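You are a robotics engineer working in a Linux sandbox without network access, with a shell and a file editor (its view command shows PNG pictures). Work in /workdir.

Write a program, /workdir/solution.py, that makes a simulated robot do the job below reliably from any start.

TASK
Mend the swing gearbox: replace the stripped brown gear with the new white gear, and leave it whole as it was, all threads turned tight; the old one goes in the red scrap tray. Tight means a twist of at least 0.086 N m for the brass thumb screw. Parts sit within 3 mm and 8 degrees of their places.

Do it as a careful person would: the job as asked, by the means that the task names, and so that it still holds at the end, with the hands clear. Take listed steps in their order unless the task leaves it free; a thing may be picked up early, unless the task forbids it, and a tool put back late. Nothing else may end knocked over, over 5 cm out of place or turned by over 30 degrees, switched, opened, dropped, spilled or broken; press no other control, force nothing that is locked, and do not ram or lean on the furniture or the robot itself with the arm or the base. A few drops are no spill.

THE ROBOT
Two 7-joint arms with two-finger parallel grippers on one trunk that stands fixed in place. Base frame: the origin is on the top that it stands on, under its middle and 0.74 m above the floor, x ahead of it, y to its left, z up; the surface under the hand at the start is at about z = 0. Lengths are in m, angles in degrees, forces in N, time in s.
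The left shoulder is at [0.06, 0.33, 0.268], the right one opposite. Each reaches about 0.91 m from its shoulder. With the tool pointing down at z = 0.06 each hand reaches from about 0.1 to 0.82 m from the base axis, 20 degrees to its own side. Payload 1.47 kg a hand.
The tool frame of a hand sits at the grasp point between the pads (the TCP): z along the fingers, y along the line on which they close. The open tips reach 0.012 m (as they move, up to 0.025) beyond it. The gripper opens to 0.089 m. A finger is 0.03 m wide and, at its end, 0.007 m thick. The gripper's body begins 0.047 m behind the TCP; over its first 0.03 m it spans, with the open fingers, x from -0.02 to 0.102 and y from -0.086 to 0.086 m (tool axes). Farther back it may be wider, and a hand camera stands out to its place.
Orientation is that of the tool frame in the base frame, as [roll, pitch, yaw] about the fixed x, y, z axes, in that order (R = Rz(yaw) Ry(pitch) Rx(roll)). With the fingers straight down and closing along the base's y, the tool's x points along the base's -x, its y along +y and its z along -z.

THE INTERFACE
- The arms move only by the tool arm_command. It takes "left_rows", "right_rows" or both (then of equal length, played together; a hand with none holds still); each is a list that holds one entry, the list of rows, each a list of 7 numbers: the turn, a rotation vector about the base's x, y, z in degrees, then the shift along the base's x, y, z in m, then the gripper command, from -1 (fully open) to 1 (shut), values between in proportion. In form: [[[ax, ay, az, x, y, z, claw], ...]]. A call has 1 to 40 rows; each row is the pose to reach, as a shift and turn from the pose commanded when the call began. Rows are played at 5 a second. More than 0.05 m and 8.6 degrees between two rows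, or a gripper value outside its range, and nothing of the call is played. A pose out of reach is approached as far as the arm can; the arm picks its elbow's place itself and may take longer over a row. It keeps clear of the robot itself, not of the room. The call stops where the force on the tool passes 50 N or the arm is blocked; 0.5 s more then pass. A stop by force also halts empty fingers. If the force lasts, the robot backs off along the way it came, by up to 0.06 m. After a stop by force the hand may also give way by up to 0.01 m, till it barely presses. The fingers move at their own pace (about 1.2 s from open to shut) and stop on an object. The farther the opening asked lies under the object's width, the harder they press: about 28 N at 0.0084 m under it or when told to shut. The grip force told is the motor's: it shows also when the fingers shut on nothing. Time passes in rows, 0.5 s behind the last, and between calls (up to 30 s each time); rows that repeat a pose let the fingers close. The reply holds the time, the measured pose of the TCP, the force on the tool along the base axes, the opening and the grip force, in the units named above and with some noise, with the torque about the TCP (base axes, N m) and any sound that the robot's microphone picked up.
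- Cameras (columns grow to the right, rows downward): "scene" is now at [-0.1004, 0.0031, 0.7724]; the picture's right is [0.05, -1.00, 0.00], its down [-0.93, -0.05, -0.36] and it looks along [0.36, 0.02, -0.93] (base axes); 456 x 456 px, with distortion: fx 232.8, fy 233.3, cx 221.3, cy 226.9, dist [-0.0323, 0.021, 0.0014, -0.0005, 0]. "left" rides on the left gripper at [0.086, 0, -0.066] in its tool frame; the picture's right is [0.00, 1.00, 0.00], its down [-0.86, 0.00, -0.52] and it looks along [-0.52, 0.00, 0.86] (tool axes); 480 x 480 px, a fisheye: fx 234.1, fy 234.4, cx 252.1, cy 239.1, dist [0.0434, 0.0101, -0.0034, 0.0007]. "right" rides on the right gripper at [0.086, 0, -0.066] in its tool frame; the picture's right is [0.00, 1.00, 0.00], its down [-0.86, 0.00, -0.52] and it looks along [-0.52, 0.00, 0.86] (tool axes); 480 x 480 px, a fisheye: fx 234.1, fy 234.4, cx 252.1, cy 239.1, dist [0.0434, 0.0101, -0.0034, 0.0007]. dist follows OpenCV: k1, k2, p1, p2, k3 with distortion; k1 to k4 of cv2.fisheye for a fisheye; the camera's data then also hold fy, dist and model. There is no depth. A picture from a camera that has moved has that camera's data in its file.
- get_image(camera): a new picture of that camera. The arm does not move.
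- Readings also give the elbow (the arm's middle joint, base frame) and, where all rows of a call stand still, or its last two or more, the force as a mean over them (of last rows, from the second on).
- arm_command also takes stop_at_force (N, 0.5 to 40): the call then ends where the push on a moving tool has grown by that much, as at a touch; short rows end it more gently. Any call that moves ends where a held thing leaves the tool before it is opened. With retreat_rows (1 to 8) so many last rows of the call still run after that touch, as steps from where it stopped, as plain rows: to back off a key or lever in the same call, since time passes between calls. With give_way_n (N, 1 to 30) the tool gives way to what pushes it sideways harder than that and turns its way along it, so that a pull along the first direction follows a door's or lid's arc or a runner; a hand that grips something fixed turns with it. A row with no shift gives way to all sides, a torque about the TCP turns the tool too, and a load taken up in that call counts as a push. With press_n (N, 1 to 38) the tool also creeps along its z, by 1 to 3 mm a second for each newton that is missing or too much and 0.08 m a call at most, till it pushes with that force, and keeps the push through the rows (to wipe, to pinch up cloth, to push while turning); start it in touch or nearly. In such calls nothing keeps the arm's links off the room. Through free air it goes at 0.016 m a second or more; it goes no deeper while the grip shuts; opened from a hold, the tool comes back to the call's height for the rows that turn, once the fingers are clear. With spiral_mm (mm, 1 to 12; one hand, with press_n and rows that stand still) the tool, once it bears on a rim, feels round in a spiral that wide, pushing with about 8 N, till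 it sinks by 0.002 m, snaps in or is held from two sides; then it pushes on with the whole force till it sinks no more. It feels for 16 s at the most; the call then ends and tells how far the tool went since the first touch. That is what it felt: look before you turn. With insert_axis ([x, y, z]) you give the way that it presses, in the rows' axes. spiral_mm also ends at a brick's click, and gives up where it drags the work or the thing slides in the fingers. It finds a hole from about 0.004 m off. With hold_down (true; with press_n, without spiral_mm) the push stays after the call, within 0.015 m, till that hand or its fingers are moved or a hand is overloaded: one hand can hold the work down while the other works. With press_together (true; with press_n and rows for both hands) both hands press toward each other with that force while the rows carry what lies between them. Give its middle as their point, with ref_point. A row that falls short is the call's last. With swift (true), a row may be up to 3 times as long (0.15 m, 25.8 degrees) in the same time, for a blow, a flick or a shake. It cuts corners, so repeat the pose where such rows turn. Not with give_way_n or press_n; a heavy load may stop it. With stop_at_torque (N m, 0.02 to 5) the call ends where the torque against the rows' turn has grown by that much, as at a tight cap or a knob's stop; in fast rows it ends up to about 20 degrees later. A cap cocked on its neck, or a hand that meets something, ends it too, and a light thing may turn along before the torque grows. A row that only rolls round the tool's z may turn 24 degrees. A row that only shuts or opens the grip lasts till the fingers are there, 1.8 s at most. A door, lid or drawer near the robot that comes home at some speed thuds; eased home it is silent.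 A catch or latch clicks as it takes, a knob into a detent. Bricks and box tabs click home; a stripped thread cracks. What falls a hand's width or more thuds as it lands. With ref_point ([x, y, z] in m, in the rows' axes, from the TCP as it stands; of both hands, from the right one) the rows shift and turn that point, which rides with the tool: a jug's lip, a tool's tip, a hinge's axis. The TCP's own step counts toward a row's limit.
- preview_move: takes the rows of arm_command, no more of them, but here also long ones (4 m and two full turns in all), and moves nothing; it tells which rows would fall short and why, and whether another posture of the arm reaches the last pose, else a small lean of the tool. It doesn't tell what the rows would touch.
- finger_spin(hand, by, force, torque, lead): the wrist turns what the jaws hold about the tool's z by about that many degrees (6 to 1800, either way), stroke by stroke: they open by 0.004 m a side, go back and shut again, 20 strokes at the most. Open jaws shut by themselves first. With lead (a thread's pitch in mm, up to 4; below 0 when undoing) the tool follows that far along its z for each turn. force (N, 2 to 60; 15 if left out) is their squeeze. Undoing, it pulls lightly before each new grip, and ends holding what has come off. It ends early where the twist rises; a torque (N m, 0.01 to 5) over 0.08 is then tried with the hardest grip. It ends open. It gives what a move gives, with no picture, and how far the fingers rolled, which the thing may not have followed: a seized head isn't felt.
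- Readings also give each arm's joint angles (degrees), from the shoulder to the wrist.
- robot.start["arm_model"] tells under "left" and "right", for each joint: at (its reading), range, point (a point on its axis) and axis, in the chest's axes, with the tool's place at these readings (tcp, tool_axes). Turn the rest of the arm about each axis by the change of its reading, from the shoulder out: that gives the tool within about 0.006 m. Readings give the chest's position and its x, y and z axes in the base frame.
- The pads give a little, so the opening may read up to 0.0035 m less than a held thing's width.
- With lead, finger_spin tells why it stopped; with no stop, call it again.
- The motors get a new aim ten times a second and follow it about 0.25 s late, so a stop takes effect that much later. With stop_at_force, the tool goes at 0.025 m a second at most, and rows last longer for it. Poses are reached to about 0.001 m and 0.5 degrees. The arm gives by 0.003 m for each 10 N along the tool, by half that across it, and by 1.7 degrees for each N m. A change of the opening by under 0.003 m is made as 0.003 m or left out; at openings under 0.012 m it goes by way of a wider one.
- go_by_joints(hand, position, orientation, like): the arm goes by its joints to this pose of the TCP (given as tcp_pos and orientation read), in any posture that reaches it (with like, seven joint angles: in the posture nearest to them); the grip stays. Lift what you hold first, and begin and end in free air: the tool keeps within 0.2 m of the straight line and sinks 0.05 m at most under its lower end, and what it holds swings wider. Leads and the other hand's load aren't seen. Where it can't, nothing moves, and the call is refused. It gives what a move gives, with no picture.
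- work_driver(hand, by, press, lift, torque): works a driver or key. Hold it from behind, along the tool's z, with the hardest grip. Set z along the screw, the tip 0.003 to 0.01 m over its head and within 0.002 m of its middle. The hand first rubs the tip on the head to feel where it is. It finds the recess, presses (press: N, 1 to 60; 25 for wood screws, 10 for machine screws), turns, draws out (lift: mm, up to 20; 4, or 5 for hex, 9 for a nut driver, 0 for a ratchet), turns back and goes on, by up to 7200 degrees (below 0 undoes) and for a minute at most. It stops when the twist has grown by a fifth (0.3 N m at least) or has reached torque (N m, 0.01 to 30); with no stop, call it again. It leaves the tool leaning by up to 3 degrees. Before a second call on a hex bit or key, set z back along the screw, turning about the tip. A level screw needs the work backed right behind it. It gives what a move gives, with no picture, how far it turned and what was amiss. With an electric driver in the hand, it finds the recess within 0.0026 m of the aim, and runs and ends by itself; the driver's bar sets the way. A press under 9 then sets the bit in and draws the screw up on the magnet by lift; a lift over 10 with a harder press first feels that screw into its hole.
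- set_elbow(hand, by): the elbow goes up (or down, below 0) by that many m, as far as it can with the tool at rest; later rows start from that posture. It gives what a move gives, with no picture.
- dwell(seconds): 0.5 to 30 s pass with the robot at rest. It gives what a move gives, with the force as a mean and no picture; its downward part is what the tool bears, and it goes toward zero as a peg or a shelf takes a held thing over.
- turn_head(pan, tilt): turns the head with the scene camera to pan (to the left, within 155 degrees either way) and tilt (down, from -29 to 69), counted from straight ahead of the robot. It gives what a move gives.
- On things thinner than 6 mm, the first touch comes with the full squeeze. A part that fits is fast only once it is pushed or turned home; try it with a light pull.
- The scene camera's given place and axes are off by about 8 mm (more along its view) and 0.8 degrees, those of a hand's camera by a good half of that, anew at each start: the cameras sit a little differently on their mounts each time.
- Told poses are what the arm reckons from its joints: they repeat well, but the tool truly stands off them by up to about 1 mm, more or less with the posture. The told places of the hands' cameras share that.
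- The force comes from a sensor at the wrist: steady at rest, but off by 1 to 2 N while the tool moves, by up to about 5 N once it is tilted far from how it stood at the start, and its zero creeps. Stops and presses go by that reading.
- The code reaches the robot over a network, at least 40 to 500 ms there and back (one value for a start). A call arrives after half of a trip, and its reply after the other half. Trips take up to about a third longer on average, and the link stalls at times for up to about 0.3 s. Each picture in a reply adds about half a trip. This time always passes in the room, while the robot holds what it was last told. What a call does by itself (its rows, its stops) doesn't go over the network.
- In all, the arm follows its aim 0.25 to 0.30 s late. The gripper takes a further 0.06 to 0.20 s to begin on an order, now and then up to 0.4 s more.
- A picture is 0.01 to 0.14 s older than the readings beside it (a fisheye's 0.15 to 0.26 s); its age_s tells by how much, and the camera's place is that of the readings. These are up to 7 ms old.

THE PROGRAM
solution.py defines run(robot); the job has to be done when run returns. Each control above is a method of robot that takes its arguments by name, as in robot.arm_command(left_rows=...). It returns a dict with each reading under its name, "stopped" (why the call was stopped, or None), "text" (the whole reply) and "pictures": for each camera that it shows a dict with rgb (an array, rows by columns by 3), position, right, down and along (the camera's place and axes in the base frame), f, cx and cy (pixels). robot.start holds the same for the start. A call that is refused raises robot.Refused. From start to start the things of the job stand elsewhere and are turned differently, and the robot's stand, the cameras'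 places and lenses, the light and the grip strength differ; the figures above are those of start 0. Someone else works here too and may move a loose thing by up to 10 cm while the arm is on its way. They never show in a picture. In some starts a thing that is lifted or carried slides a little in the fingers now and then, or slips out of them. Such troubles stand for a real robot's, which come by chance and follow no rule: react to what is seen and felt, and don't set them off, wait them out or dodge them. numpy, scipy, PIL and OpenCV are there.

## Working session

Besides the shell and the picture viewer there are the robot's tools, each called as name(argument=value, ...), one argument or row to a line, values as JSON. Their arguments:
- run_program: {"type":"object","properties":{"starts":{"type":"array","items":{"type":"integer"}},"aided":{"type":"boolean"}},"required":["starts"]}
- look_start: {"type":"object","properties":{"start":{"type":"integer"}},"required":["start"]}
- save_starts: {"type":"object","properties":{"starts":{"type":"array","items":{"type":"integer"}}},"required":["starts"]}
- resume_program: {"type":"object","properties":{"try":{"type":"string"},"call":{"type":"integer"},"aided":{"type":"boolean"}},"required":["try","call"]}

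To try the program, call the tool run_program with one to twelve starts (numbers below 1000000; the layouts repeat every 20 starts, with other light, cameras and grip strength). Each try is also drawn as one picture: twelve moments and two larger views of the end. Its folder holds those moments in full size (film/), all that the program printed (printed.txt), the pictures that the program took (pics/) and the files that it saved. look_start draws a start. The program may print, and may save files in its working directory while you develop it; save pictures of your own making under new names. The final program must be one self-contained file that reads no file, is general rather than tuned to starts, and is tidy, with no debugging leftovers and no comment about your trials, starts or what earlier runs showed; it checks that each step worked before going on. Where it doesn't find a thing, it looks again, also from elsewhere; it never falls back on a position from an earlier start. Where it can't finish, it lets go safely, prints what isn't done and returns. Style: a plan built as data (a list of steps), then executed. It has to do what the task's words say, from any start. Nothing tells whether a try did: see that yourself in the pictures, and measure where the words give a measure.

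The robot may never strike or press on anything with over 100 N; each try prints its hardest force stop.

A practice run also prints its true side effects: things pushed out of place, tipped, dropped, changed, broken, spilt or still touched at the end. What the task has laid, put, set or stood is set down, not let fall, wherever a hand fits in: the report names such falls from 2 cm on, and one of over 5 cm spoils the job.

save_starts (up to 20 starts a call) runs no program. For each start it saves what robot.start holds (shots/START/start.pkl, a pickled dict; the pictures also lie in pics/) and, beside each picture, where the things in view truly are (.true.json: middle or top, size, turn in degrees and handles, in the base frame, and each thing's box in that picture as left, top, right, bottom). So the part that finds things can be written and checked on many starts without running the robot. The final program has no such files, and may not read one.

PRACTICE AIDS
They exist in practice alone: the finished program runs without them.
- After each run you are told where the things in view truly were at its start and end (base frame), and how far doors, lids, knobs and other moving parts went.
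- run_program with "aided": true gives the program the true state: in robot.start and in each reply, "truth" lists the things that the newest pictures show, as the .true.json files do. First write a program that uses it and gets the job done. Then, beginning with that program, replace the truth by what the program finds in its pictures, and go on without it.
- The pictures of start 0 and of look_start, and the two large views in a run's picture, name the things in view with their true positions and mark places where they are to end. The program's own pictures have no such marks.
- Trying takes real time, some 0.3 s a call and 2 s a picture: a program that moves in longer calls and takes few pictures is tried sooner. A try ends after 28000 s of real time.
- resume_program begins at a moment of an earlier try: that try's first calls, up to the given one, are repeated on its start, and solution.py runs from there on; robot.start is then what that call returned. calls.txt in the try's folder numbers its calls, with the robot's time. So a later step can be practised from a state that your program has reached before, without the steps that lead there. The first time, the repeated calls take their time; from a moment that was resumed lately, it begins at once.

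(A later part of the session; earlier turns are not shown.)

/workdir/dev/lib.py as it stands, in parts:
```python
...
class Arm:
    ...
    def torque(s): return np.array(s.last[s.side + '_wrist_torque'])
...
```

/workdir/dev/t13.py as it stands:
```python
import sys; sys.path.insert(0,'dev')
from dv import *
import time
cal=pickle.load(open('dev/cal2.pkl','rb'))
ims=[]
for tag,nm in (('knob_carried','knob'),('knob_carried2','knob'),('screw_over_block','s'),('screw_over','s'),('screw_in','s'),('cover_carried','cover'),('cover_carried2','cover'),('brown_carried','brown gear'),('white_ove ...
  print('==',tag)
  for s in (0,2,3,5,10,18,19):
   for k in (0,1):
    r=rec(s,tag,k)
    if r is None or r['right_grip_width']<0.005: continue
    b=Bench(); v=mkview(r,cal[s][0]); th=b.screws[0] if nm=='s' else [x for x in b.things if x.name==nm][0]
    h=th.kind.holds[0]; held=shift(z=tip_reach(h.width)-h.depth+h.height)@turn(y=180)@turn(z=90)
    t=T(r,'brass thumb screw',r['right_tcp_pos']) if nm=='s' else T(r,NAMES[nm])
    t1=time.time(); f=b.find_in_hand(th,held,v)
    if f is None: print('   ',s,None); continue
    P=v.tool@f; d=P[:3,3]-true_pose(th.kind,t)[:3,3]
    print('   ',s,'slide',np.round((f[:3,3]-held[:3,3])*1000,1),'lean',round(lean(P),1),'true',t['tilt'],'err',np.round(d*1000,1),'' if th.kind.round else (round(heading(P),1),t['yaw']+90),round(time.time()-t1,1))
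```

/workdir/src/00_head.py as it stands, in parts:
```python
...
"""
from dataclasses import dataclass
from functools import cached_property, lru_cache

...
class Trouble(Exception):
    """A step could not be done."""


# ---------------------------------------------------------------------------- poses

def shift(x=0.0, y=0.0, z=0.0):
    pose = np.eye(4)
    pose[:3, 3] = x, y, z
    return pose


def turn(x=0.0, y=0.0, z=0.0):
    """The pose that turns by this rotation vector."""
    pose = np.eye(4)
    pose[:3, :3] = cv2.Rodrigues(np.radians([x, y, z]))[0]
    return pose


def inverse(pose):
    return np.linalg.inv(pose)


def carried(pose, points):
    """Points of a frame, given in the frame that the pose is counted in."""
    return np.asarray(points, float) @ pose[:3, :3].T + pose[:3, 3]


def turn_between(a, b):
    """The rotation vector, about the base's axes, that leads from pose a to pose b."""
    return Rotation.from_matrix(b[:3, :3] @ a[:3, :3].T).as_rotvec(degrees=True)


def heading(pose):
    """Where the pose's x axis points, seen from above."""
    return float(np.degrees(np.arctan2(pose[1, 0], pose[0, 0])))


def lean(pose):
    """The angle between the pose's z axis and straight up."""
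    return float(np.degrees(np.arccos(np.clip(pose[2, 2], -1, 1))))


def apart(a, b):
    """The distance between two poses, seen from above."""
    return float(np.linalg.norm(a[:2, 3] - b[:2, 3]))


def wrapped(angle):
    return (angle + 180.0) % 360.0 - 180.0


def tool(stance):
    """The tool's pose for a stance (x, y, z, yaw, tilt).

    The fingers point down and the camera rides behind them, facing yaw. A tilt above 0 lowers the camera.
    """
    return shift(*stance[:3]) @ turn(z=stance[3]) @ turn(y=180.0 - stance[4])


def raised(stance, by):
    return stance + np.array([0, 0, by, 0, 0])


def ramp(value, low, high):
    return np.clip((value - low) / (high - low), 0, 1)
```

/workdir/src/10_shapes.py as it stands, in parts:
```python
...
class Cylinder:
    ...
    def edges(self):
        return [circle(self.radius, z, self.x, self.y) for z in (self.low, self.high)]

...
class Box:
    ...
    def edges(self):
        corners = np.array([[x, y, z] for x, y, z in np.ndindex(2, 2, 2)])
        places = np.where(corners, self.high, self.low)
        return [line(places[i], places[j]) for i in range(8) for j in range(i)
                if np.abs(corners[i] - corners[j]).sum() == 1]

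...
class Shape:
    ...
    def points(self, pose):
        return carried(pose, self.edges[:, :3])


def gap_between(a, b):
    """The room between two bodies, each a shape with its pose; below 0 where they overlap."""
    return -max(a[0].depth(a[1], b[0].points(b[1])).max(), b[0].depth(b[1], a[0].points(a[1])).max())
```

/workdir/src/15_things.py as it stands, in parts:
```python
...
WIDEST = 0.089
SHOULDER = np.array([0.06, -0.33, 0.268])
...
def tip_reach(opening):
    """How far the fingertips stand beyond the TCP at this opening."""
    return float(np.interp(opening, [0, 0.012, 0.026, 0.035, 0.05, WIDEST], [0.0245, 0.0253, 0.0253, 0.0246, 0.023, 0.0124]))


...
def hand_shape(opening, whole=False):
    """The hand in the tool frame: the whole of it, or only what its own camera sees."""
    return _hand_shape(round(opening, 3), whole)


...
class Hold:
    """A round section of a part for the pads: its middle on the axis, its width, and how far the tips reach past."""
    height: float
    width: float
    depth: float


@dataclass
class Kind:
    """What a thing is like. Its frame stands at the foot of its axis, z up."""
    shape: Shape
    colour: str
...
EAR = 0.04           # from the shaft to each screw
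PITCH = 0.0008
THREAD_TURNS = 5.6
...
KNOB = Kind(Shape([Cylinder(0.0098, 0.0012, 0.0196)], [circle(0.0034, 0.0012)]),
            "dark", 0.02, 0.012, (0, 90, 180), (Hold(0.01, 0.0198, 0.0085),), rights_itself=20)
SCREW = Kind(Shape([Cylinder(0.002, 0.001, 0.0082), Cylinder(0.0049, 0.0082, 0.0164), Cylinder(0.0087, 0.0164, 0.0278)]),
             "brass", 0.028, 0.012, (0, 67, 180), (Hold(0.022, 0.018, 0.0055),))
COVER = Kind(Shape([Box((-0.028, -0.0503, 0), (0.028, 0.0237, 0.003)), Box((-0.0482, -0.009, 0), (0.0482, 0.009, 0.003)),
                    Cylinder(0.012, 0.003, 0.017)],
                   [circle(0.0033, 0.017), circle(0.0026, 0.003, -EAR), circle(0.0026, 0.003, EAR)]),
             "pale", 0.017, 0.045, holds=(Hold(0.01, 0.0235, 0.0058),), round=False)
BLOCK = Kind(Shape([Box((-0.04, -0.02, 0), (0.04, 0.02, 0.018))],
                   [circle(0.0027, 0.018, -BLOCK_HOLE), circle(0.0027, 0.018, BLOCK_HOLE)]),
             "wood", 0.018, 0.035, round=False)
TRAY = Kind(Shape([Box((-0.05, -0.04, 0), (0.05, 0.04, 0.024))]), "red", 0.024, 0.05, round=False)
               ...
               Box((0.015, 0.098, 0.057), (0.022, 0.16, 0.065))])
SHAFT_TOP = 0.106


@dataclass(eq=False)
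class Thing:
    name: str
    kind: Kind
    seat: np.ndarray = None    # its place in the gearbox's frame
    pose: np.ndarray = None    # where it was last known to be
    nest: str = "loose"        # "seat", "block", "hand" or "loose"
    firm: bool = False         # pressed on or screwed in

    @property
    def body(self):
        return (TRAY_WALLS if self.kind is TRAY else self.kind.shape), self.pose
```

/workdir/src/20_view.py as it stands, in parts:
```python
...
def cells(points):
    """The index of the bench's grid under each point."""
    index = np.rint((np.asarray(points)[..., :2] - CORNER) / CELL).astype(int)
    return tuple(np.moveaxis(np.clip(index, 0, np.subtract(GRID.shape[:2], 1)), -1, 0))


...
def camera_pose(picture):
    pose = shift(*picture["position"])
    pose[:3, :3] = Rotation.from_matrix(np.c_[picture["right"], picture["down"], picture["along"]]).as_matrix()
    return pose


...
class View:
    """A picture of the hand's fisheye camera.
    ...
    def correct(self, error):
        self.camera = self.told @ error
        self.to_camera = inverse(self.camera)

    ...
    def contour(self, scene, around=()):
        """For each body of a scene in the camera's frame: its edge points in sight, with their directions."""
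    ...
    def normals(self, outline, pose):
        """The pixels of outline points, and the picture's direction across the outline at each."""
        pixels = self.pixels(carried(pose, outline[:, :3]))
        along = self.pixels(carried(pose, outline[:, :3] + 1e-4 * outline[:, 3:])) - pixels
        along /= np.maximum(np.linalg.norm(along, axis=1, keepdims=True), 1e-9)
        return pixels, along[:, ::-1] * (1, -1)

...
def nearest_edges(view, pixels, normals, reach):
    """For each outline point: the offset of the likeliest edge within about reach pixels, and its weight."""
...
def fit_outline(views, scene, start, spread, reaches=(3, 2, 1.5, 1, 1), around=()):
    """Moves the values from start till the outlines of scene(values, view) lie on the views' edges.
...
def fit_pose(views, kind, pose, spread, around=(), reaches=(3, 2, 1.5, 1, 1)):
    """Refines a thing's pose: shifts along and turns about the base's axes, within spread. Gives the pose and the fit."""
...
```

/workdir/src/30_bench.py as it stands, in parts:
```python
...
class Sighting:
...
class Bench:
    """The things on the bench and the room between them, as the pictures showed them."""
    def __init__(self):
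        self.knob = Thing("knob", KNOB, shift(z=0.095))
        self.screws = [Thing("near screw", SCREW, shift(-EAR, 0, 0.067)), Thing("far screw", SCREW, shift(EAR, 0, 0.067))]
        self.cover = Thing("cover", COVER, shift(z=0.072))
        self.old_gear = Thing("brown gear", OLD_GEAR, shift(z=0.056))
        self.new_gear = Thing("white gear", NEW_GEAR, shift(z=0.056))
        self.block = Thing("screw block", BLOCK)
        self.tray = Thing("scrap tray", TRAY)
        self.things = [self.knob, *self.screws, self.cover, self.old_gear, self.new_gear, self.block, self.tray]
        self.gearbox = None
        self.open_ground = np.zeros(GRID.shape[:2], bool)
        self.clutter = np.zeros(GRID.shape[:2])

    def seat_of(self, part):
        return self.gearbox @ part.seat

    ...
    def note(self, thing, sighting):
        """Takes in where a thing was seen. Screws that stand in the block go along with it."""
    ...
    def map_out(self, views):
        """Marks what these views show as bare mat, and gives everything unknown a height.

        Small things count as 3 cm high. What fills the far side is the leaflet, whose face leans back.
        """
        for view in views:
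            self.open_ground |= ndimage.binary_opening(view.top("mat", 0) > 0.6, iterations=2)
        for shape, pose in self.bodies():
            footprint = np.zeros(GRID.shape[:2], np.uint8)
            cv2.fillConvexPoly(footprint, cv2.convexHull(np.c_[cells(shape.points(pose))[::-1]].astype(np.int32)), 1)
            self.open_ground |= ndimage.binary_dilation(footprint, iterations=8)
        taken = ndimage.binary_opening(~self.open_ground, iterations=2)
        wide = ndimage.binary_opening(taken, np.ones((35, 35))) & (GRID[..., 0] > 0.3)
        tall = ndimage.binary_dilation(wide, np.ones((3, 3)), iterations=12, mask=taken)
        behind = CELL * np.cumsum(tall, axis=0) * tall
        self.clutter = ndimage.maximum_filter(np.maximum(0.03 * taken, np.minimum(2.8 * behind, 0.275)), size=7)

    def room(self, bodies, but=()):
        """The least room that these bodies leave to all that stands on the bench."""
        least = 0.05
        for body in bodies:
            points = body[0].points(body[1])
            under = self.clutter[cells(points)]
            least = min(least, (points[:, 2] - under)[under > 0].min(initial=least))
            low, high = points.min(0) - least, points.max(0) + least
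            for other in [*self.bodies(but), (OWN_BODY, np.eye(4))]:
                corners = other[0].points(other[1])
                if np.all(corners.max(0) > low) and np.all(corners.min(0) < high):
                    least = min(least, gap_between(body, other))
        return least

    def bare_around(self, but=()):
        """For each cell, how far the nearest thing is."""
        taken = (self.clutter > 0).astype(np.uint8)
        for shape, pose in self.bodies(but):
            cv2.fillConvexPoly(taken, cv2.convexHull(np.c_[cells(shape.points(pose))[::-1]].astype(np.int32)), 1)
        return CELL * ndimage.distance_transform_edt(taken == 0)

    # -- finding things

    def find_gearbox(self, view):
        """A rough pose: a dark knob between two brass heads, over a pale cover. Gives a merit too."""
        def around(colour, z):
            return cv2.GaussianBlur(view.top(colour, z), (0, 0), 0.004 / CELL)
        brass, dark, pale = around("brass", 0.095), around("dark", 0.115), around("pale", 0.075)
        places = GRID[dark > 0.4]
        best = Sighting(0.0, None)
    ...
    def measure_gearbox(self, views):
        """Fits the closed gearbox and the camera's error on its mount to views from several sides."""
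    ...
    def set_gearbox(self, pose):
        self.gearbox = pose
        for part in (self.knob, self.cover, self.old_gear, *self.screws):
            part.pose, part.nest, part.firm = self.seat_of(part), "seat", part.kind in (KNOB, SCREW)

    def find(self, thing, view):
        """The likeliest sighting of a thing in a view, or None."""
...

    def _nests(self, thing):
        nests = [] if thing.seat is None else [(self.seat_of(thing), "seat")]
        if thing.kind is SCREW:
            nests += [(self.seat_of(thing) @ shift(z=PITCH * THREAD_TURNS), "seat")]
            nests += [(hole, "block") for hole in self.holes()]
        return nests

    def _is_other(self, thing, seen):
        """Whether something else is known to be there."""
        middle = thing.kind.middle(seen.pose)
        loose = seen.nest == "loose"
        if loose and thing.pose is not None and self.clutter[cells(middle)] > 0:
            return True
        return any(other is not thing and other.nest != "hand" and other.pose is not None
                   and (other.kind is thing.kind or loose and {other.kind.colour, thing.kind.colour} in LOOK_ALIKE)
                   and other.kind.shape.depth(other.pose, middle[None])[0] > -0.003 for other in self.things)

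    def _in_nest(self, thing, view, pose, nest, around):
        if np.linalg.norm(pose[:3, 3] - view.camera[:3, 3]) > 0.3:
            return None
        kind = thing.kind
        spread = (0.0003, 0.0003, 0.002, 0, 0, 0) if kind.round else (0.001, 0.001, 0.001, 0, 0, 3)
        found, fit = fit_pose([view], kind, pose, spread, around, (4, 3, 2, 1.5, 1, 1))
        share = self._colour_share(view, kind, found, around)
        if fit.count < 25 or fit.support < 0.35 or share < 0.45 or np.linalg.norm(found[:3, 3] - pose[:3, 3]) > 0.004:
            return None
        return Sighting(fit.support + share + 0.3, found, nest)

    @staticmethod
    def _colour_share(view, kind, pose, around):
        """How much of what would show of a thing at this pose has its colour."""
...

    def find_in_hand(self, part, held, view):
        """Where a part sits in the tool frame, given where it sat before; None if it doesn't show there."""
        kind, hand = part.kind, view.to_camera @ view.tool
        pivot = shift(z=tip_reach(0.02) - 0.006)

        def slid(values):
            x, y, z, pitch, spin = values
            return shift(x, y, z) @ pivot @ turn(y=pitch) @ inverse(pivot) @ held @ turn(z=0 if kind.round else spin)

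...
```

```bash
cd /workdir; for s in 3 5 6 8 10 18 19; do echo "== $s"; grep -E "INHAND|LOST|STOP|spiral" runs/011_start$s/printed.txt | cut -c1-150 | awk '{printf "%s | ", $0} END {print ""}' | sed 's/  INHAND //g; s/ gf [0-9.]*//g' | cut -c1-2600; done
```

```text
== 3
knob_grip t 36.0 ([0.0, -0.3, -17.0], -90.0, 0) w 0.0195 | knob_up t 40.3 ([0.3, 0.3, -16.9], -90.0, 0) w 0.0195 | knob_carried t 43.8 ([-0.3, 0.1, -17.1], -90.0, 0) w 0.0195 | screw_up t 148.0 ([0.4, -0.4, -27.2], -151.0, 0) w 0.0181 | screw_carried t 152.8 ([0.0, 0.4, -27.8], 109.0, 0) w 0.0181 | screw_over_block t 161.2 ([-1.0, -0.3, -27.1], 109.0, 0) w 0.0181 | screw_up t 265.5 ([0.0, -0.2, -27.7], -152.0, 0) w 0.0181 | screw_carried t 270.3 ([-0.5, -0.1, -26.6], 108.0, 0) w 0.0181 | screw_over_block t 278.8 ([-0.4, 0.1, -26.8], 108.0, 0) w 0.0181 | cover_grip t 296.3 ([0.0, -13.1, -20.3], -90.0, 0) w 0.0231 | cover_up t 299.3 ([-0.2, -12.7, -20.3], -90.0, 0) w 0.0231 | cover_carried t 302.8 ([0.0, -12.8, -20.3], -90.0, 0) w 0.0231 | brown_grip t 320.5 ([0.0, -0.2, -28.8], -90.0, 0) w 0.0128 | brown_up t 327.8 ([0.1, 0.4, -29.1], -90.0, 0) w 0.0128 | brown_carried t 331.8 ([-0.5, -0.2, -28.8], -90.0, 0) w 0.0128 | white_grip t 361.3 ([54.0, 45.8, -46.1], -170.0, 0) w 0.0111 | white_carried t 365.1 ([167.4, 100.0, -149.4], -170.0, 0) w 0.0 | LOST white gear at white_carried | 
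== 5
knob_grip t 39.2 ([0.7, 0.1, -16.7], -90.0, 0) w 0.0196 | knob_up t 45.8 ([1.2, 0.0, -16.0], -90.0, 0) w 0.0196 | knob_carried t 49.7 ([0.9, 0.2, -13.7], -90.0, 0) w 0.0196 | screw_up t 154.2 ([1.3, 0.7, -27.1], -137.0, 0) w 0.0179 | screw_carried t 159.7 ([0.9, -1.5, -26.6], 113.0, 0) w 0.0179 | screw_over_block t 164.4 ([0.0, -1.0, -26.7], 104.0, 0) w 0.0175 | spiral t 185.8 cmd [ 0.3666 -0.232   0.0481] pos [ 0.3666 -0.232   0.0481] [-179.8, -0.1, 89.8] F [-4.3 -1.1 11.2] T [0.09 0.12 0.  ] w 0.0175 | screw_up t 284.2 ([-0.2, 0.2, -27.9], -140.0, 0) w 0.0179 | screw_carried t 289.6 ([0.3, 0.5, -27.4], 109.0, 1) w 0.0179 | screw_over_block t 294.3 ([0.0, -0.1, -26.7], 109.0, 0) w 0.0179 | spiral t 303.3 cmd [ 0.3625 -0.2762  0.0511] pos [ 0.3625 -0.2762  0.0511] [-179.9, 0.4, 90.1] F [-0.1 -0.2  1. ] T [0.05 0.03 0.02] w 0.0179  | cover_grip t 321.8 ([0.6, -13.7, -20.5], -90.0, 0) w 0.0231 | cover_up t 325.1 ([0.3, -14.5, -21.2], -90.0, 0) w 0.0231 | cover_carried t 329.1 ([0.8, -14.5, -21.2], -90.0, 0) w 0.0231 | brown_grip t 347.6 ([0.0, 0.2, -28.7], -90.0, 1) w 0.0127 | brown_up t 355.2 ([0.8, 0.1, -27.6], -90.0, 1) w 0.0127 | brown_carried t 359.8 ([0.8, 0.2, -27.7], -90.0, 0) w 0.0127 | white_grip t 392.3 ([0.6, 0.0, -28.8], 167.0, 0) w 0.0137 | white_carried t 397.0 ([0.8, -0.2, -29.3], 167.0, 0) w 0.0137 | white_over t 402.1 ([0.7, 0.0, -29.0], 167.0, 0) w 0.0137 | spiral t 415.7 cmd [ 0.3223 -0.0206  0.0979] pos [ 0.3223 -0.0206  0.0979] [179.9, -0.4, 90.3] F [0.5 0.2 1.1] T [0.1  0.01 0.02] w 0.0137 ['t | white_in t 417.0 ([0.7, 0.5, -28.9], 168.0, 0) w 0.0137 | cover_grip2 t 434.7 ([-1.1, -12.9, -20.4], -95.0, 0) w 0.0237 | cover_carried2 t 439.1 ([0.2, -13.3, -20.4], -95.0, 0) w 0.0237 | spiral t 455.1 cmd [ 0.3222 -0.0212  0.101 ] pos [ 0.3222 -0.0212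  0.101 ] [179.8, -0.3, 89.5] F [ 0.2 -0.7  1.6] T [0.1  0.02 0.02] w 0.0237  | cover_in t 456.4 ([-0.3, -12.1, -20.0], -95.0, 0) w 0.0237 | screw_grip2 t 474.9 ([0.6, -1.3, -27.5], 109.0, 1) w 0.0179 | screw_carried2 t 481.8 ([0.3, -1.3, -35.0], 107.0, 2) w 0.0179 | screw_over t 489.0 ([0.1, -0.9, -34.3], 107.0, 2) w 0.0179 | spiral t 501.0 cmd [ 0.3603 -0.0265  0.1149] pos [ 0.3603 -0.0265  0.1149] [-179.4, 0.6, 90.1] F [ 0.5 -1.4  1.2] T [ 0.09 -0.01  0.02] w 0.0179 | screw_in t 501.0 ([0.7, -2.5, -33.9], 106.0, 8) w 0.0179 | screw_grip2 t 590.9 ([0.4, -0.4, -27.7], 102.0, 1) w 0.0175 | screw_carried2 t 597.8 ([1.3, 0.0, -27.8], 101.0, 1) w 0.0175 | screw_over t 604.9 ([0.5, 0.2, -28.3], 101.0, 0) w 0.0175 | spiral t 614.9 cmd [ 0.2824 -0.0207  0.1148] pos [ 0.2824 -0.0207  0.1148] [179.8, -
== 6
knob_grip t 39.1 ([0.2, 0.0, -17.0], -90.0, 0) w 0.0195 | knob_up t 44.0 ([0.5, 0.7, -17.1], -90.0, 0) w 0.0195 | knob_carried t 47.6 ([0.0, 0.8, -16.8], -90.0, 0) w 0.0195 | STOP t 133.7 cmd [ 0.234  -0.0691  0.1502] pos [ 0.234  -0.0691  0.1502] [-179.9, 0.0, -159.3] F [ 0.4  0.5 -0.1] T [-0.08  0.07  0.01] w 0.0  | screw_up t 133.7 ([-1.0, -0.9, -65.2], -81.0, 0) w 0.0 | LOST brass thumb screw at screw_up | 
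== 8
knob_grip t 35.4 ([0.1, -0.2, -16.5], -90.0, 0) w 0.0196 | knob_up t 39.6 ([0.4, -0.4, -16.8], -90.0, 0) w 0.0196 | 
== 10
knob_grip t 30.6 ([-0.6, 0.1, -17.0], -90.0, 0) w 0.0195 | knob_up t 35.6 ([-0.4, 0.2, -16.7], -90.0, 0) w 0.0195 | knob_carried t 38.5 ([0.5, 0.4, -16.3], -90.0, 0) w 0.0195 | screw_up t 136.2 ([-0.3, 0.3, -27.9], -153.0, 0) w 0.0179 | screw_carried t 140.6 ([-0.4, 0.4, -27.2], 108.0, 0) w 0.0179 | screw_over_block t 147.3 ([0.1, 0.3, -27.9], 108.0, 0) w 0.0179 | screw_up t 247.9 ([0.2, 0.5, -27.7], -153.0, 0) w 0.0179 | screw_carried t 252.1 ([0.2, 0.0, -27.5], 108.0, 0) w 0.0179 | screw_over_block t 258.7 ([-0.5, -0.1, -27.9], 108.0, 0) w 0.0179 | cover_grip t 273.7 ([0.1, -13.3, -21.5], -90.0, 0) w 0.0231 | cover_up t 276.4 ([-0.6, -12.8, -22.0], -90.0, 0) w 0.0231 | cover_carried t 279.4 ([-0.1, -13.0, -21.5], -90.0, 0) w 0.0231 | brown_grip t 294.9 ([-0.1, 0.1, -29.1], -90.0, 0) w 0.0127 | brown_up t 301.2 ([0.1, 0.9, -29.7], -90.0, 0) w 0.0127 | brown_carried t 304.7 ([-0.1, 0.5, -29.1], -90.0, 1) w 0.0127 | white_grip t 330.0 ([72.9, -1.0, -29.3], 30.0, 0) w 0.0 | LOST white gear at white_grip | 
== 18
knob_grip t 29.6 ([0.0, 0.1, -17.0], -90.0, 0) w 0.0196 | knob_up t 34.4 ([-0.2, 0.5, -16.8], -90.0, 0) w 0.0196 | knob_carried t 36.9 ([-0.3, 0.1, -16.3], -90.0, 0) w 0.0196 | screw_up t 134.6 ([0.0, 0.2, -27.9], -154.0, 0) w 0.018 | screw_carried t 138.7 ([-0.2, -0.7, -28.2], 107.0, 0) w 0.018 | screw_over_block t 143.5 ([0.0, -0.3, -27.3], 107.0, 0) w 0.018 | screw_up t 239.5 ([0.3, -0.3, -27.3], -153.0, 0) w 0.018 | screw_carried t 243.6 ([0.3, -0.6, -27.2], 107.0, 0) w 0.018 | screw_over_block t 249.9 ([-0.1, -0.5, -27.8], 108.0, 0) w 0.018 | cover_grip t 264.9 ([-0.1, -13.2, -20.7], -90.0, 0) w 0.0232 | cover_up t 267.5 ([0.2, -12.7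, -20.9], -90.0, 0) w 0.0232 | cover_carried t 270.7 ([0.1, -12.6, -21.9], -90.0, 0) w 0.0232 | brown_grip t 289.1 ([-0.4, 0.0, -28.6], -90.0, 0) w 0.0127 | brown_up t 295.2 ([0.3, 0.2, -28.2], -90.0, 0) w 0.0127 | brown_carried t 298.5 ([-0.3, 0.4, -28.6], -90.0, 0) w 0.0127 | white_grip t 322.9 ([-0.4, -0.3, -28.7], -69.0, 0) w 0.0137 | white_carried t 326.8 ([-0.4, -0.4, -28.0], -9.0, 0) w 0.0137 | white_over t 328.6 ([0.2, 0.0, -28.1], -10.0, 0) w 0.0137 | spiral t 344.9 cmd [ 0.3226 -0.1196  0.0976] pos [ 0.3226 -0.1196  0.0976] [179.5, -0.2, 89.3] F [ 0.5  0.3 -0.6] T [-0.05 -0.03  0.01] w 0.0137 | white_in t 346.0 ([0.4, -0.5, -28.6], -8.0, 0) w 0.0137 | cover_grip2 t 357.0 ([-82.2, 8.1, -20.2], -93.0, 0) w 0.0 | LOST cream gearbox cover at cover_grip2 | 
== 19
knob_grip t 29.6 ([0.1, 0.0, -17.0], -90.0, 0) w 0.0196 | knob_up t 34.2 ([0.7, -0.2, -16.9], -90.0, 0) w 0.0196 | knob_carried t 37.0 ([0.5, 0.2, -17.2], -90.0, 0) w 0.0196 | screw_up t 140.3 ([0.2, 0.3, -29.1], -122.0, 0) w 0.0175 | screw_carried t 144.2 ([0.2, -1.2, -28.9], 145.0, 0) w 0.0175 | screw_over_block t 148.6 ([0.0, -0.8, -28.9], 145.0, 0) w 0.0175 | screw_up t 248.5 ([-0.2, -0.2, -27.4], -119.0, 0) w 0.0175 | screw_carried t 252.3 ([0.2, -0.4, -27.5], 147.0, 1) w 0.0175 | screw_over_block t 256.0 ([0.1, 0.2, -27.1], 148.0, 0) w 0.0175 | cover_grip t 271.5 ([0.6, -13.2, -20.8], -90.0, 0) w 0.0231 | cover_up t 273.9 ([0.2, -13.2, -21.1], -91.0, 1) w 0.0231 | cover_carried t 276.6 ([-0.3, -13.5, -21.2], -90.0, 0) w 0.0231 | brown_grip t 292.0 ([-0.1, -0.4, -28.7], -90.0, 0) w 0.0127 | brown_up t 298.2 ([0.2, -0.4, -28.2], -90.0, 1) w 0.0127 | brown_carried t 301.5 ([0.5, -1.3, -28.5], -90.0, 0) w 0.0127 | white_grip t 323.9 ([-0.1, -0.1, -28.4], -150.0, 0) w 0.014 | white_carried t 327.7 ([0.7, -0.6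, -28.7], -150.0, 0) w 0.014 | white_over t 332.4 ([0.6, -0.6, -28.6], -150.0, 0) w 0.014 | spiral t 345.1 cmd [ 0.3228 -0.1702  0.0975] pos [ 0.3228 -0.1702  0.0975] [179.7, -0.9, 90.2] F [0.1 0.1 0.4] T [-0.01  0.03  0.02] w 0.014 [ | white_in t 346.2 ([0.2, 0.3, -28.5], -150.0, 1) w 0.014 | cover_grip2 t 359.5 ([-0.3, -13.2, -20.2], -91.0, 0) w 0.0231 | cover_carried2 t 362.7 ([-0.2, -12.7, -20.7], -91.0, 0) w 0.0231 | cover_in t 373.2 ([-0.2, -12.2, -20.1], -92.0, 0) w 0.0231 | screw_grip2 t 383.7 ([0.1, 0.1, -27.6], 147.0, 0) w 0.0175 | screw_carried2 t 388.9 ([0.2, 0.2, -27.4], 147.0, 0) w 0.0175 | screw_over t 390.6 ([0.1, 0.1, -28.1], 147.0, 0) w 0.0175 | screw_in t 393.5 ([0.2, -0.3, -28.5], 147.0, 0) w 0.0175 | screw_grip2 t 585.7 ([0.1, -0.3, -27.6], 144.0, 0) w 0.0175 | screw_carried2 t 590.9 ([0.0, -0.6, -27.6], 144.0, 0) w 0.0175 | screw_over t 595.7 ([0.5, 0.1, -27.8], 145.0, 0) w 0.0175 | screw_in t 598.1 ([0.0, 0.1, -27.2], 145.0, 0) w 0.0175 | knob_grip2 t 769.0 ([-0.3, 0.0, -16.0], -90.0, 0) w 0.0196 | knob_carried2 t 772.4 ([0.2, -0.9, -16.0], -90.0, 0) w 0.0196 | knob_touch t 780.4 ([0.0, -0.2, -15.7], -90.0, 0) w 0.0196 | knob_in t 800.1 ([0.1, 0.1, -16.3], -91.0, 0) w 0.0196 | 
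```

```bash
cd /workdir; tail -32 runs/011_start5/printed.txt | cut -c1-330; echo; tail -12 runs/011_start6/printed.txt | cut -c1-400; echo; tail -12 runs/011_start8/printed.txt | cut -c1-300; grep -n "screw_in\|  in " runs/011_start5/printed.txt | head -12 | cut -c1-200
```

```text
   TRUE brass thumb screw [0.36, -0.03, 0.081] [0.018, 0.018, 0.028] 29.0 1 [0.067, 0.095]
knob grip t 800.3 cmd [ 0.2842 -0.1702  0.0267] pos [ 0.2844 -0.1703  0.0266] [180.0, -0.1, 89.6] F [ 0.  -0.7  1. ] T [ 0.11 -0.02  0.01] w 0.0196 gf 27.9 []
  INHAND knob_grip2 t 800.3 ([0.6, 0.3, -16.6], -90.0, 0) w 0.0196 gf 27.9
  INHAND knob_carried2 t 805.1 ([0.9, 0.3, -17.1], -90.0, 0) w 0.0196 gf 28.1
knob down t 810.1 cmd [ 0.3231 -0.0198  0.1303] pos [ 0.3231 -0.0198  0.1303] [179.9, 0.0, 90.1] F [-0.3 -0.9  1.1] T [ 0.13 -0.03  0.01] w 0.0196 gf 28.2 ['stopped in row 10 (right hand): the force on the tool changed by as much as was asked; the commanded pose now ']
  INHAND knob_touch t 810.1 ([0.9, 0.8, -16.3], -90.0, 0) w 0.0196 gf 28.2
push t 812.1 cmd [ 0.3228 -0.0198  0.1296] pos [ 0.3224 -0.0198  0.1298] [179.9, 0.0, 89.6] F [ 0.5 -1.4  1.9] T [ 0.1  -0.02  0.01] w 0.0196 gf 28.2 []
push t 813.6 cmd [ 0.3232 -0.0199  0.1283] pos [ 0.3225 -0.0198  0.1297] [180.0, 0.2, 90.1] F [-2.8 -3.   7.1] T [0.02 0.1  0.01] w 0.0196 gf 27.8 []
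push t 815.1 cmd [ 0.3228 -0.0203  0.1273] pos [ 0.3225 -0.0199  0.1297] [179.9, 0.1, 90.1] F [-1.2 -2.7  6.3] T [0.04 0.04 0.01] w 0.0196 gf 27.9 []
push t 816.6 cmd [ 0.3224 -0.0204  0.1264] pos [ 0.3222 -0.0203  0.1264] [179.9, 0.0, 90.1] F [ 0.1 -0.6  1. ] T [0.1  0.   0.02] w 0.0196 gf 27.5 []
push t 818.1 cmd [ 0.3225 -0.0205  0.1254] pos [ 0.3223 -0.0205  0.1254] [179.9, 0.0, 90.1] F [ 0.  -0.6  1. ] T [ 0.11 -0.02  0.02] w 0.0196 gf 27.8 []
push t 819.6 cmd [ 0.3228 -0.0205  0.1242] pos [ 0.3229 -0.0206  0.1241] [-179.6, 0.1, 89.6] F [-0.6 -1.   1. ] T [0.11 0.02 0.01] w 0.0196 gf 27.7 []
push t 821.2 cmd [ 0.3227 -0.0206  0.1232] pos [ 0.3227 -0.0207  0.123 ] [179.9, 0.1, 90.1] F [ 0.  -0.8  0.8] T [0.12 0.01 0.  ] w 0.0196 gf 28.2 []
push t 822.7 cmd [ 0.3228 -0.0205  0.1223] pos [ 0.3227 -0.0206  0.1229] [-180.0, 0.1, 90.2] F [-3.2 -2.4  4.2] T [0.12 0.05 0.01] w 0.0196 gf 28.2 []
push t 824.2 cmd [ 0.3222 -0.0208  0.1213] pos [ 0.3227 -0.0206  0.1229] [179.9, 0.1, 90.1] F [-2.  -2.8  5.9] T [0.09 0.06 0.01] w 0.0196 gf 27.5 []
push t 825.7 cmd [ 0.3219 -0.0211  0.1203] pos [ 0.3227 -0.0207  0.1229] [179.9, 0.0, 90.2] F [-2.9 -1.6  7.6] T [0.1  0.07 0.01] w 0.0196 gf 28.1 []
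push t 827.2 cmd [ 0.3215 -0.0212  0.1193] pos [ 0.3226 -0.0207  0.1229] [179.8, -0.1, 90.1] F [-1.6 -1.8  8.9] T [0.11 0.05 0.01] w 0.0196 gf 28.2 []
push t 828.7 cmd [ 0.3212 -0.0214  0.1183] pos [ 0.3226 -0.0207  0.1228] [179.8, -0.1, 90.1] F [-2.5 -2.7 11.3] T [0.08 0.07 0.01] w 0.0196 gf 27.4 []
push t 830.2 cmd [ 0.3208 -0.0217  0.1173] pos [ 0.3226 -0.0207  0.1228] [179.8, -0.1, 90.1] F [-2.4 -2.8 11.2] T [0.08 0.08 0.01] w 0.0196 gf 27.6 []
push t 831.8 cmd [ 0.3205 -0.0221  0.1163] pos [ 0.3225 -0.0207  0.1228] [179.6, -0.1, 90.1] F [-1.3 -2.9 12.8] T [0.06 0.07 0.01] w 0.0196 gf 28.0 []
relax t 833.3 cmd [ 0.3226 -0.0207  0.1229] pos [ 0.3226 -0.0206  0.123 ] [179.9, 0.0, 90.1] F [ 0.3 -0.8  1.6] T [0.12 0.   0.  ] w 0.0196 gf 27.9 []
pulltest t 834.8 cmd [ 0.3225 -0.0206  0.1246] pos [ 0.3225 -0.0204  0.1244] [-180.0, 0.1, 90.1] F [-2.  -1.   0.7] T [0.13 0.03 0.01] w 0.0196 gf 27.8 []
  INHAND knob_in t 835.9 ([0.6, 0.6, -16.6], -90.0, 0) w 0.0196 gf 27.9
   TRUE white gear [0.323, -0.02, 0.069] [0.025, 0.025, 0.026] 165.0 0 [0.056, 0.082]
   TRUE cream gearbox cover [0.32, -0.032, 0.081] [0.074, 0.096, 0.017] -106.0 0 [0.072, 0.089]
   TRUE brass thumb screw [0.283, -0.02, 0.081] [0.018, 0.018, 0.028] 23.0 1 [0.067, 0.095]
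   TRUE brass thumb screw [0.361, -0.031, 0.081] [0.018, 0.018, 0.028] 28.0 0 [0.067, 0.095]
   TRUE black swing knob [0.323, -0.02, 0.106] [0.02, 0.02, 0.02] -90.0 0 [0.096, 0.116]
knob top t 844.7 cmd [ 0.3235 -0.02    0.1409] pos [ 0.3235 -0.02    0.1409] [-179.7, 0.0, 90.1] F [ 0.  -0.7  1.7] T [ 0.12 -0.02  0.  ] w 0.0 gf 22.1 ['stopped in row 7 (right hand): the force on the tool changed by as much as was asked; the commanded pose now l']
press t 848.2 cmd [ 0.3252 -0.0192  0.1391] pos [ 0.3252 -0.0192  0.1391] [179.5, 0.2, 89.6] F [ -9.1 -13.8  36.2] T [-0.23  0.26  0.08] w 0.0 gf 22.1 ['heard: snap']
knob top t 850.9 cmd [ 0.3243 -0.0199  0.1398] pos [ 0.3243 -0.0199  0.1398] [179.5, -0.3, 90.1] F [-0.7 -1.3  2.4] T [0.07 0.01 0.  ] w 0.0 gf 22.9 ['stopped in row 3 (right hand): the force on the tool changed by as much as was asked; the commanded pose now l']
   TRUE black swing knob [0.323, -0.02, 0.105] [0.02, 0.02, 0.02] -89.0 0 [0.095, 0.115]

  stroke 6 t 101.8 1055.4723566690313 dz 0.2 [-0.4 -0.5] [-3.4 -0.4  2. ] [-0.03 -0.02 -0.02] 0.0179 None
  stroke 7 t 107.2 1206.2541219074644 dz -0.7 [-0.3 -0.4] [-0.2  0.   0.5] [-0.08 -0.02  0.01] 0.0179 None
  stroke 8 t 112.8 1357.0358871458975 dz -0.6 [-0.5 -0.5] [-3.1 -0.3  1.6] [-0.02  0.14  0.  ] 0.0175 None
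  stroke 9 t 118.6 1507.8176523843306 dz -0.6 [-0.3 -0.4] [-3.2 -0.3  2. ] [-0.04  0.04 -0.02] 0.0179 None
  stroke 10 t 124.4 1658.5994176227637 dz -0.2 [-0.3 -0.3] [-3.6  0.2  1.9] [-0.04 -0.02 -0.02] 0.0179 None
  stroke 11 t 130.6 1809.3811828611967 dz -0.2 [-0.6 -0.4] [-2.8  0.7 -0.8] [ 0.01  0.04 -0.01] 0.0179 None
screw out t 132.5 cmd [ 0.233  -0.07    0.1243] pos [ 0.232  -0.0705  0.115 ] [-179.7, -0.5, -159.2] F [  1.5   6.1 -21.2] T [ 0.02 -0.01  0.  ] w 0.0175 gf 28.1 []
STOP t 133.7 cmd [ 0.234  -0.0691  0.1502] pos [ 0.234  -0.0691  0.1502] [-179.9, 0.0, -159.3] F [ 0.4  0.5 -0.1] T [-0.08  0.07  0.01] w 0.0 gf 22.9 ['stopped in row 1 (right hand): the held thing left the tool; the commanded pose is now the measured one']
  INHAND screw_up t 133.7 ([-1.0, -0.9, -65.2], -81.0, 0) w 0.0 gf 22.9
   TRUE brass thumb screw [0.233, -0.07, 0.085] [0.018, 0.018, 0.028] -81.0 0 [0.071, 0.099]
   TRUE brass thumb screw [0.313, -0.07, 0.081] [0.018, 0.018, 0.028] -90.0 0 [0.067, 0.095]
LOST brass thumb screw at screw_up

Traceback (most recent call last):
  File "solution.py", line 95, in run
    try: job(robot)
         ~~~^^^^^^^
  File "solution.py", line 134, in job
    cspot, kspot = spots[0], spots[1]
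                             ~~~~~^^^
IndexError: list index out of range
92:  INHAND screw_in t 501.0 ([0.7, -2.5, -33.9], 106.0, 8) w 0.0179 gf 28.1
93:  in 0 t 504.4 34 z 0.1147 [ 3.  -2.6] [-1.   0.3  0.1] [0.12 0.   0.01] 0.0175 stopped in row 4 (right hand): the torque grew by the amount asked; the commanded pose is  None
115:  INHAND screw_in t 614.9 ([0.6, 0.7, -28.8], 101.0, 1) w 0.0175 gf 27.5
116:  in 0 t 618.3 40 z 0.1149 [-0.5  0.2] [-3.9 -3.4  3.3] [ 0.07 -0.03  0.03] 0.0175  None
117:  in 1 t 626.8 191 z 0.1146 [-0.9 -0.5] [-3.4 -3.2  2.8] [-0.03 -0.1   0.03] 0.0179  None
118:  in 2 t 635.1 342 z 0.114 [-0.8 -0.1] [-3.2 -3.5  3. ] [ 0.08 -0.03  0.04] 0.0179  None
119:  in 3 t 643.6 492 z 0.1133 [-1.  -0.6] [-2.5 -1.7  0.1] [0.11 0.06 0.03] 0.0175  None
120:  in 4 t 652.0 643 z 0.1126 [-1.  -0.6] [-2.9 -4.6  3. ] [ 0.02 -0.03  0.03] 0.0175  None
121:  in 5 t 660.3 794 z 0.1123 [-0.8 -0.3] [-2.9 -3.3  2.7] [ 0.14 -0.05  0.02] 0.0179  None
122:  in 6 t 668.9 944 z 0.1117 [-0.9 -0.4] [-2.8 -2.2  2.6] [0.11 0.   0.02] 0.0179  None
123:  in 7 t 677.8 1095 z 0.1109 [-0.8  0. ] [-2.1 -2.4 -0.1] [ 0.1  -0.05  0.03] 0.0175  None
124:  in 8 t 686.0 1246 z 0.1103 [-1.1 -0.3] [-2.8 -3.2  3.3] [ 0.14 -0.04  0.03] 0.0179  None
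```

```bash
cd /workdir; python3 - <<'E'
import re
def sub(path, a, b):
    s=open(path).read(); assert s.count(a)==1,(path,a,s.count(a)); open(path,'w').write(s.replace(a,b))
H='src/00_head.py'
sub(H,'''    """A step could not be done."""
''','''    """A step could not be done."""


class Mishap(Trouble):
    """Something went wrong that another try may put right."""
''')
sub(H,'''def ramp(value''','''def facing(stance, yaw):
    return np.array([*stance[:3], yaw, stance[4]])


def between(a, b, step, angle=7.5):
    """Even steps from stance a, which is left out, to stance b."""
    count = max(1, int(np.ceil(max(np.linalg.norm((b - a)[:3]) / step, np.linalg.norm((b - a)[3:]) / angle))))
    return [a + (b - a) * (index + 1) / count for index in range(count)]


def ramp(value''')
T='src/15_things.py'
sub(T,'''    depth: float

''','''    depth: float

    @property
    def opening(self):
        return self.width + 0.01

''')
sub(T,'Hold(0.01, 0.0198, 0.0085)','Hold(0.01, 0.0198, 0.008)')
sub(T,'Hold(0.01, 0.0235, 0.0058)','Hold(0.01, 0.0235, 0.0053)')
sub(T,'''SHAFT_TOP = 0.106
''','''SHAFT_TOP = 0.106
COVER_TOP = 0.075
''')
sub(T,'''    pose: np.ndarray = None    # where''','''    rise: float = 0.0          # how far above that it stands till it is pressed or screwed home
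    pose: np.ndarray = None    # where''')
B='src/30_bench.py'
sub(B,'''Thing("knob", KNOB, shift(z=0.095))''','''Thing("knob", KNOB, shift(z=0.095), 0.0014)''')
sub(B,'''        self.screws = [Thing("near screw", SCREW, shift(-EAR, 0, 0.067)), Thing("far screw", SCREW, shift(EAR, 0, 0.067))]
''','''        self.screws = [Thing(name, SCREW, shift(x, 0, 0.067), PITCH * THREAD_TURNS)
                       for name, x in (("near screw", -EAR), ("far screw", EAR))]
''')
sub(B,'''        self.open_ground = np.zeros(GRID.shape[:2], bool)
''','')
sub(B,'''        for view in views:
            self.open_ground |= ndimage.binary_opening(view.top("mat", 0) > 0.6, iterations=2)
        for shape, pose in self.bodies():
            footprint = np.zeros(GRID.shape[:2], np.uint8)
            cv2.fillConvexPoly(footprint, cv2.convexHull(np.c_[cells(shape.points(pose))[::-1]].astype(np.int32)), 1)
            self.open_ground |= ndimage.binary_dilation(footprint, iterations=8)
        taken = ndimage.binary_opening(~self.open_ground, iterations=2)
''','''        known = ndimage.binary_dilation(self._footprints(), iterations=8)
        for view in views:
            known |= ndimage.binary_opening(view.top("mat", 0) > 0.6, iterations=2)
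        taken = ndimage.binary_opening(~known, iterations=2)
''')
sub(B,'''    def room(self, bodies''','''    def _footprints(self, but=()):
        covered = np.zeros(GRID.shape[:2], np.uint8)
        for shape, pose in self.bodies(but):
            cv2.fillConvexPoly(covered, cv2.convexHull(np.c_[cells(shape.points(pose))[::-1]].astype(np.int32)), 1)
        return covered > 0

    def room(self, bodies''')
s=open(B).read()
a=s.index('    def bare_around'); b=s.index('    # -- finding things')
s=s[:a]+'''    def bare_spots(self, part):
        """Places on the mat with room for a part, the handiest first."""
        size = np.hypot(*part.kind.shape.edges[:, :2].T).max()
        bare = CELL * ndimage.distance_transform_edt(~self._footprints([part]) & (self.clutter == 0)) - size
        reach = np.linalg.norm(GRID - SHOULDER[:2], axis=-1)
        merit = np.minimum(bare, 0.05) - 0.2 * np.linalg.norm(GRID - self.gearbox[:2, 3], axis=-1)
        merit = np.where(bare > 0.015, merit - 0.5 * np.abs(reach - np.clip(reach, 0.26, 0.45)), -1)
        spots = []
        while merit.max() > -1 and len(spots) < 6:
            spots.append(GRID.reshape(-1, 2)[merit.argmax()])
            merit[np.linalg.norm(GRID - spots[-1], axis=-1) < 0.05] = -1
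        return spots

    def avoid(self, pose):
        """Marks a place where something unknown was felt."""
        near = np.linalg.norm(GRID - pose[:2, 3], axis=-1) < 0.02
        self.clutter[near] = np.maximum(self.clutter[near], 0.03)

    def is_at(self, part, goal):
        middle = part.kind.middle(part.pose)
        if goal == "tray":
            return part.nest == "loose" and TRAY.shape.depth(self.tray.pose, middle[None])[0] > 0.003
        if goal == "mat":
            return part.nest == "loose" and middle[2] < 0.02
        return part.nest == goal

'''+s[b:]
a=s.index('    def _nests'); b=s.index('    def _is_other')
s=s[:a]+'''    def _nests(self, thing):
        if thing.seat is None:
            return []
        seat = self.seat_of(thing)
        if thing.kind is SCREW:
            return [(seat, "seat"), (seat @ shift(z=thing.rise), "seat"), *((hole, "block") for hole in self.holes())]
        return [(seat @ turn(z=angle), "seat") for angle in ((0,) if thing.kind.round else range(-24, 25, 4))]

'''+s[b:]
s=s.replace('''        spread = (0.0003, 0.0003, 0.002, 0, 0, 0) if kind.round else (0.001, 0.001, 0.001, 0, 0, 3)
''','''        spread = (0.002, 0.002, 0, 0, 0, 0) if nest == "block" else (0.0003, 0.0003, 0.002, 0, 0, 0 if kind.round else 3)
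''')
s=s.replace('''        return Sighting(fit.support + share + 0.3, found, nest)
''','''        if abs(found[2, 3] - pose[2, 3]) < 0.001:
            found[2, 3] = pose[2, 3]
        return Sighting(fit.support + share + 0.3, found, nest)
''')
a=s.index('    def find_in_hand')
s=s[:a]+'''    def follow(self, thing, view, load):
        """Refines the pose of a thing that lies half hidden under the hand. False if it is no longer there."""
        around = [*self.bodies(but=[thing]), load]
        pose, fit = fit_pose([view], thing.kind, thing.pose, (0.002, 0.002, 0, 0, 0, 2), around, (5, 4, 3, 2, 1.5, 1, 1))
        if fit.support < 0.3 or apart(pose, thing.pose) > 0.005 or self._colour_share(view, thing.kind, pose, around) < 0.5:
            return False
        self.note(thing, Sighting(fit.support, pose))
        return True

    def find_in_hand(self, part, held, view):
        """Where a part sits in the tool frame, given where it sat before: it may have slid, tipped or spun."""
        kind, hand = part.kind, view.to_camera @ view.tool
        pivot = shift(z=tip_reach(0.02) - 0.006)

        def slid(values):
            slide, pitch, spin = values
            return pivot @ turn(y=pitch) @ inverse(pivot) @ shift(z=slide) @ held @ turn(z=0 if kind.round else spin)

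        def first_look(values):
            outline = view.contour([(kind.shape, hand @ slid(values))])[0]
            if len(outline) < 20:
                return 0.0
            gap, weight = nearest_edges(view, *view.normals(outline, hand @ slid(values)), 2)
            return float(np.mean(weight / (1 + (gap / 1.5) ** 2)))

        def refined(start):
            fit = fit_outline([view], lambda values, _: [(kind.shape, hand @ slid(values))], start,
                              (0.002, 2, 5), (3, 2, 1.5, 1, 1) if kind.round else (10, 7, 5, 3, 2, 1, 1))
            return fit.support + self._colour_share(view, kind, view.tool @ slid(fit.values), ()), fit.values

        slides = [(0.001 * slide, pitch, 0) for slide in range(-8, 15) for pitch in range(-32, 33, 8)]
        merit, values = refined(np.zeros(3))
        for other_merit, other in map(refined, sorted(slides, key=first_look)[-4:]):
            if other_merit - 0.08 > merit:
                merit, values = other_merit - 0.08, other
        if merit < 0.7:
            return held
        if abs(values[1]) < 4:
            values[1] = 0
        if abs(values[0]) < 0.0012:
            values[0] = 0
        return slid(values)
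'''
open(B,'w').write(s)
E
cat > src/40_arm.py <<'E'


# ---------------------------------------------------------------------------- the arm

HOME = np.array([0.3, -0.2, 0.27, -90.0, 0.0])
HOME_JOINTS = [28, -40, 0, 145, 0, 70, -60]
LEFT_PARK = np.array([0.22, 0.5, 0.35])


def within_reach(stance):
    """The stance with its yaw counted within the wrist's range, or None if the arm can't take it."""
    wrist = carried(tool(stance), [0, 0, -0.247]) - SHOULDER
    middle = np.degrees(np.arctan2(wrist[1], wrist[0])) - 180
    off = wrapped(stance[3] - middle)
    return facing(stance, middle + off) if 0.175 < np.linalg.norm(wrist) < 0.68 and abs(off) < 155 else None


class Arm:
    """The right arm, moved from stance to stance."""

    def __init__(self, robot):
        self.robot, self.reply = robot, robot.start
        self.mount = inverse(self.pose) @ camera_pose(robot.start["pictures"]["right"])
        self.camera_error = np.eye(4)
        self.opening = WIDEST
        self.sounds = ""
        self.aim = HOME
        self._take_stock()

    @property
    def pose(self):
        pose = shift(*self.reply["right_tcp_pos"])
        pose[:3, :3] = Rotation.from_euler("xyz", self.reply["right_orientation"], degrees=True).as_matrix()
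        return pose

    @property
    def width(self):
        return self.reply["right_grip_width"]

    def _call(self, name, **arguments):
        self.reply = getattr(self.robot, name)(**arguments)
        self.sounds += str(self.reply.get("heard") or "")

    def _take_stock(self):
        """Counts on from where the tool is measured to be."""
        self.commanded = self.pose
        yaw = self.aim[3] + wrapped(heading(self.pose @ turn(z=90)) - 90 - self.aim[3])
        self.aim = np.array([*self.pose[:3, 3], yaw, self.aim[4]])

    def _rows(self, stances, openings):
        rows, last = [], np.zeros(3)
        for stance, opening in zip(stances, openings):
            short = turn_between(self.commanded, tool(stance))
            long = short * (1 - 360 / max(np.linalg.norm(short), 1e-9))
            last = short if np.linalg.norm(short - last) < np.linalg.norm(long - last) else long
            rows.append(np.r_[last, stance[:3] - self.commanded[:3, 3], 1 - 2 * opening / WIDEST].tolist())
        return [rows]

    def make_ready(self):
        """Parks the left hand and brings the right one over the bench."""
        way = between(np.zeros(5), np.r_[LEFT_PARK - self.reply["left_tcp_pos"], 0, 0], 0.03)
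        self._call("arm_command", left_rows=[[[0, 0, 0, *step[:3].tolist(), -1] for step in way]])
        angles = Rotation.from_matrix(tool(HOME)[:3, :3]).as_euler("xyz", degrees=True)
        self._call("go_by_joints", hand="right", position=HOME[:3].tolist(), orientation=angles.tolist(), like=HOME_JOINTS)
        self.aim = HOME
        self._take_stock()

    def look(self):
        picture = self.robot.get_image(camera="right")["pictures"]["right"]
        return View(picture, self.width, self.mount, self.camera_error)

    def can_follow(self, corners):
        """Whether the robot reckons that it reaches all these stances in turn."""
        way = [stance for a, b in zip([self.aim, *corners], corners) for stance in between(a, b, 0.3, 80)]
        reply = self.robot.preview_move(right_rows=self._rows(way, [self.opening] * len(way)))
        return "every row is in reach" in reply["text"]

    def play(self, stances, openings=None, **options):
        """One call through these stances. Tells whether it was stopped."""
        openings = openings or [self.opening] * len(stances)
        self._call("arm_command", right_rows=self._rows(stances, openings), **options)
        self.aim, self.commanded, self.opening = stances[-1], tool(stances[-1]), openings[-1]
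        if self.reply["stopped"] or "press_n" in options:
            self._take_stock()
        return bool(self.reply["stopped"])

    def go(self, stance, step=0.03, **options):
        """A straight move through free air. What it falls short by is made up for in the next one."""
        way = between(self.aim, stance, step)
        if any(self.play(way[first:first + 20], **options) for first in range(0, len(way), 20)):
            return True
        short = np.clip((self.pose[:3, 3] - stance[:3]) / 2, -0.0007, 0.0007)
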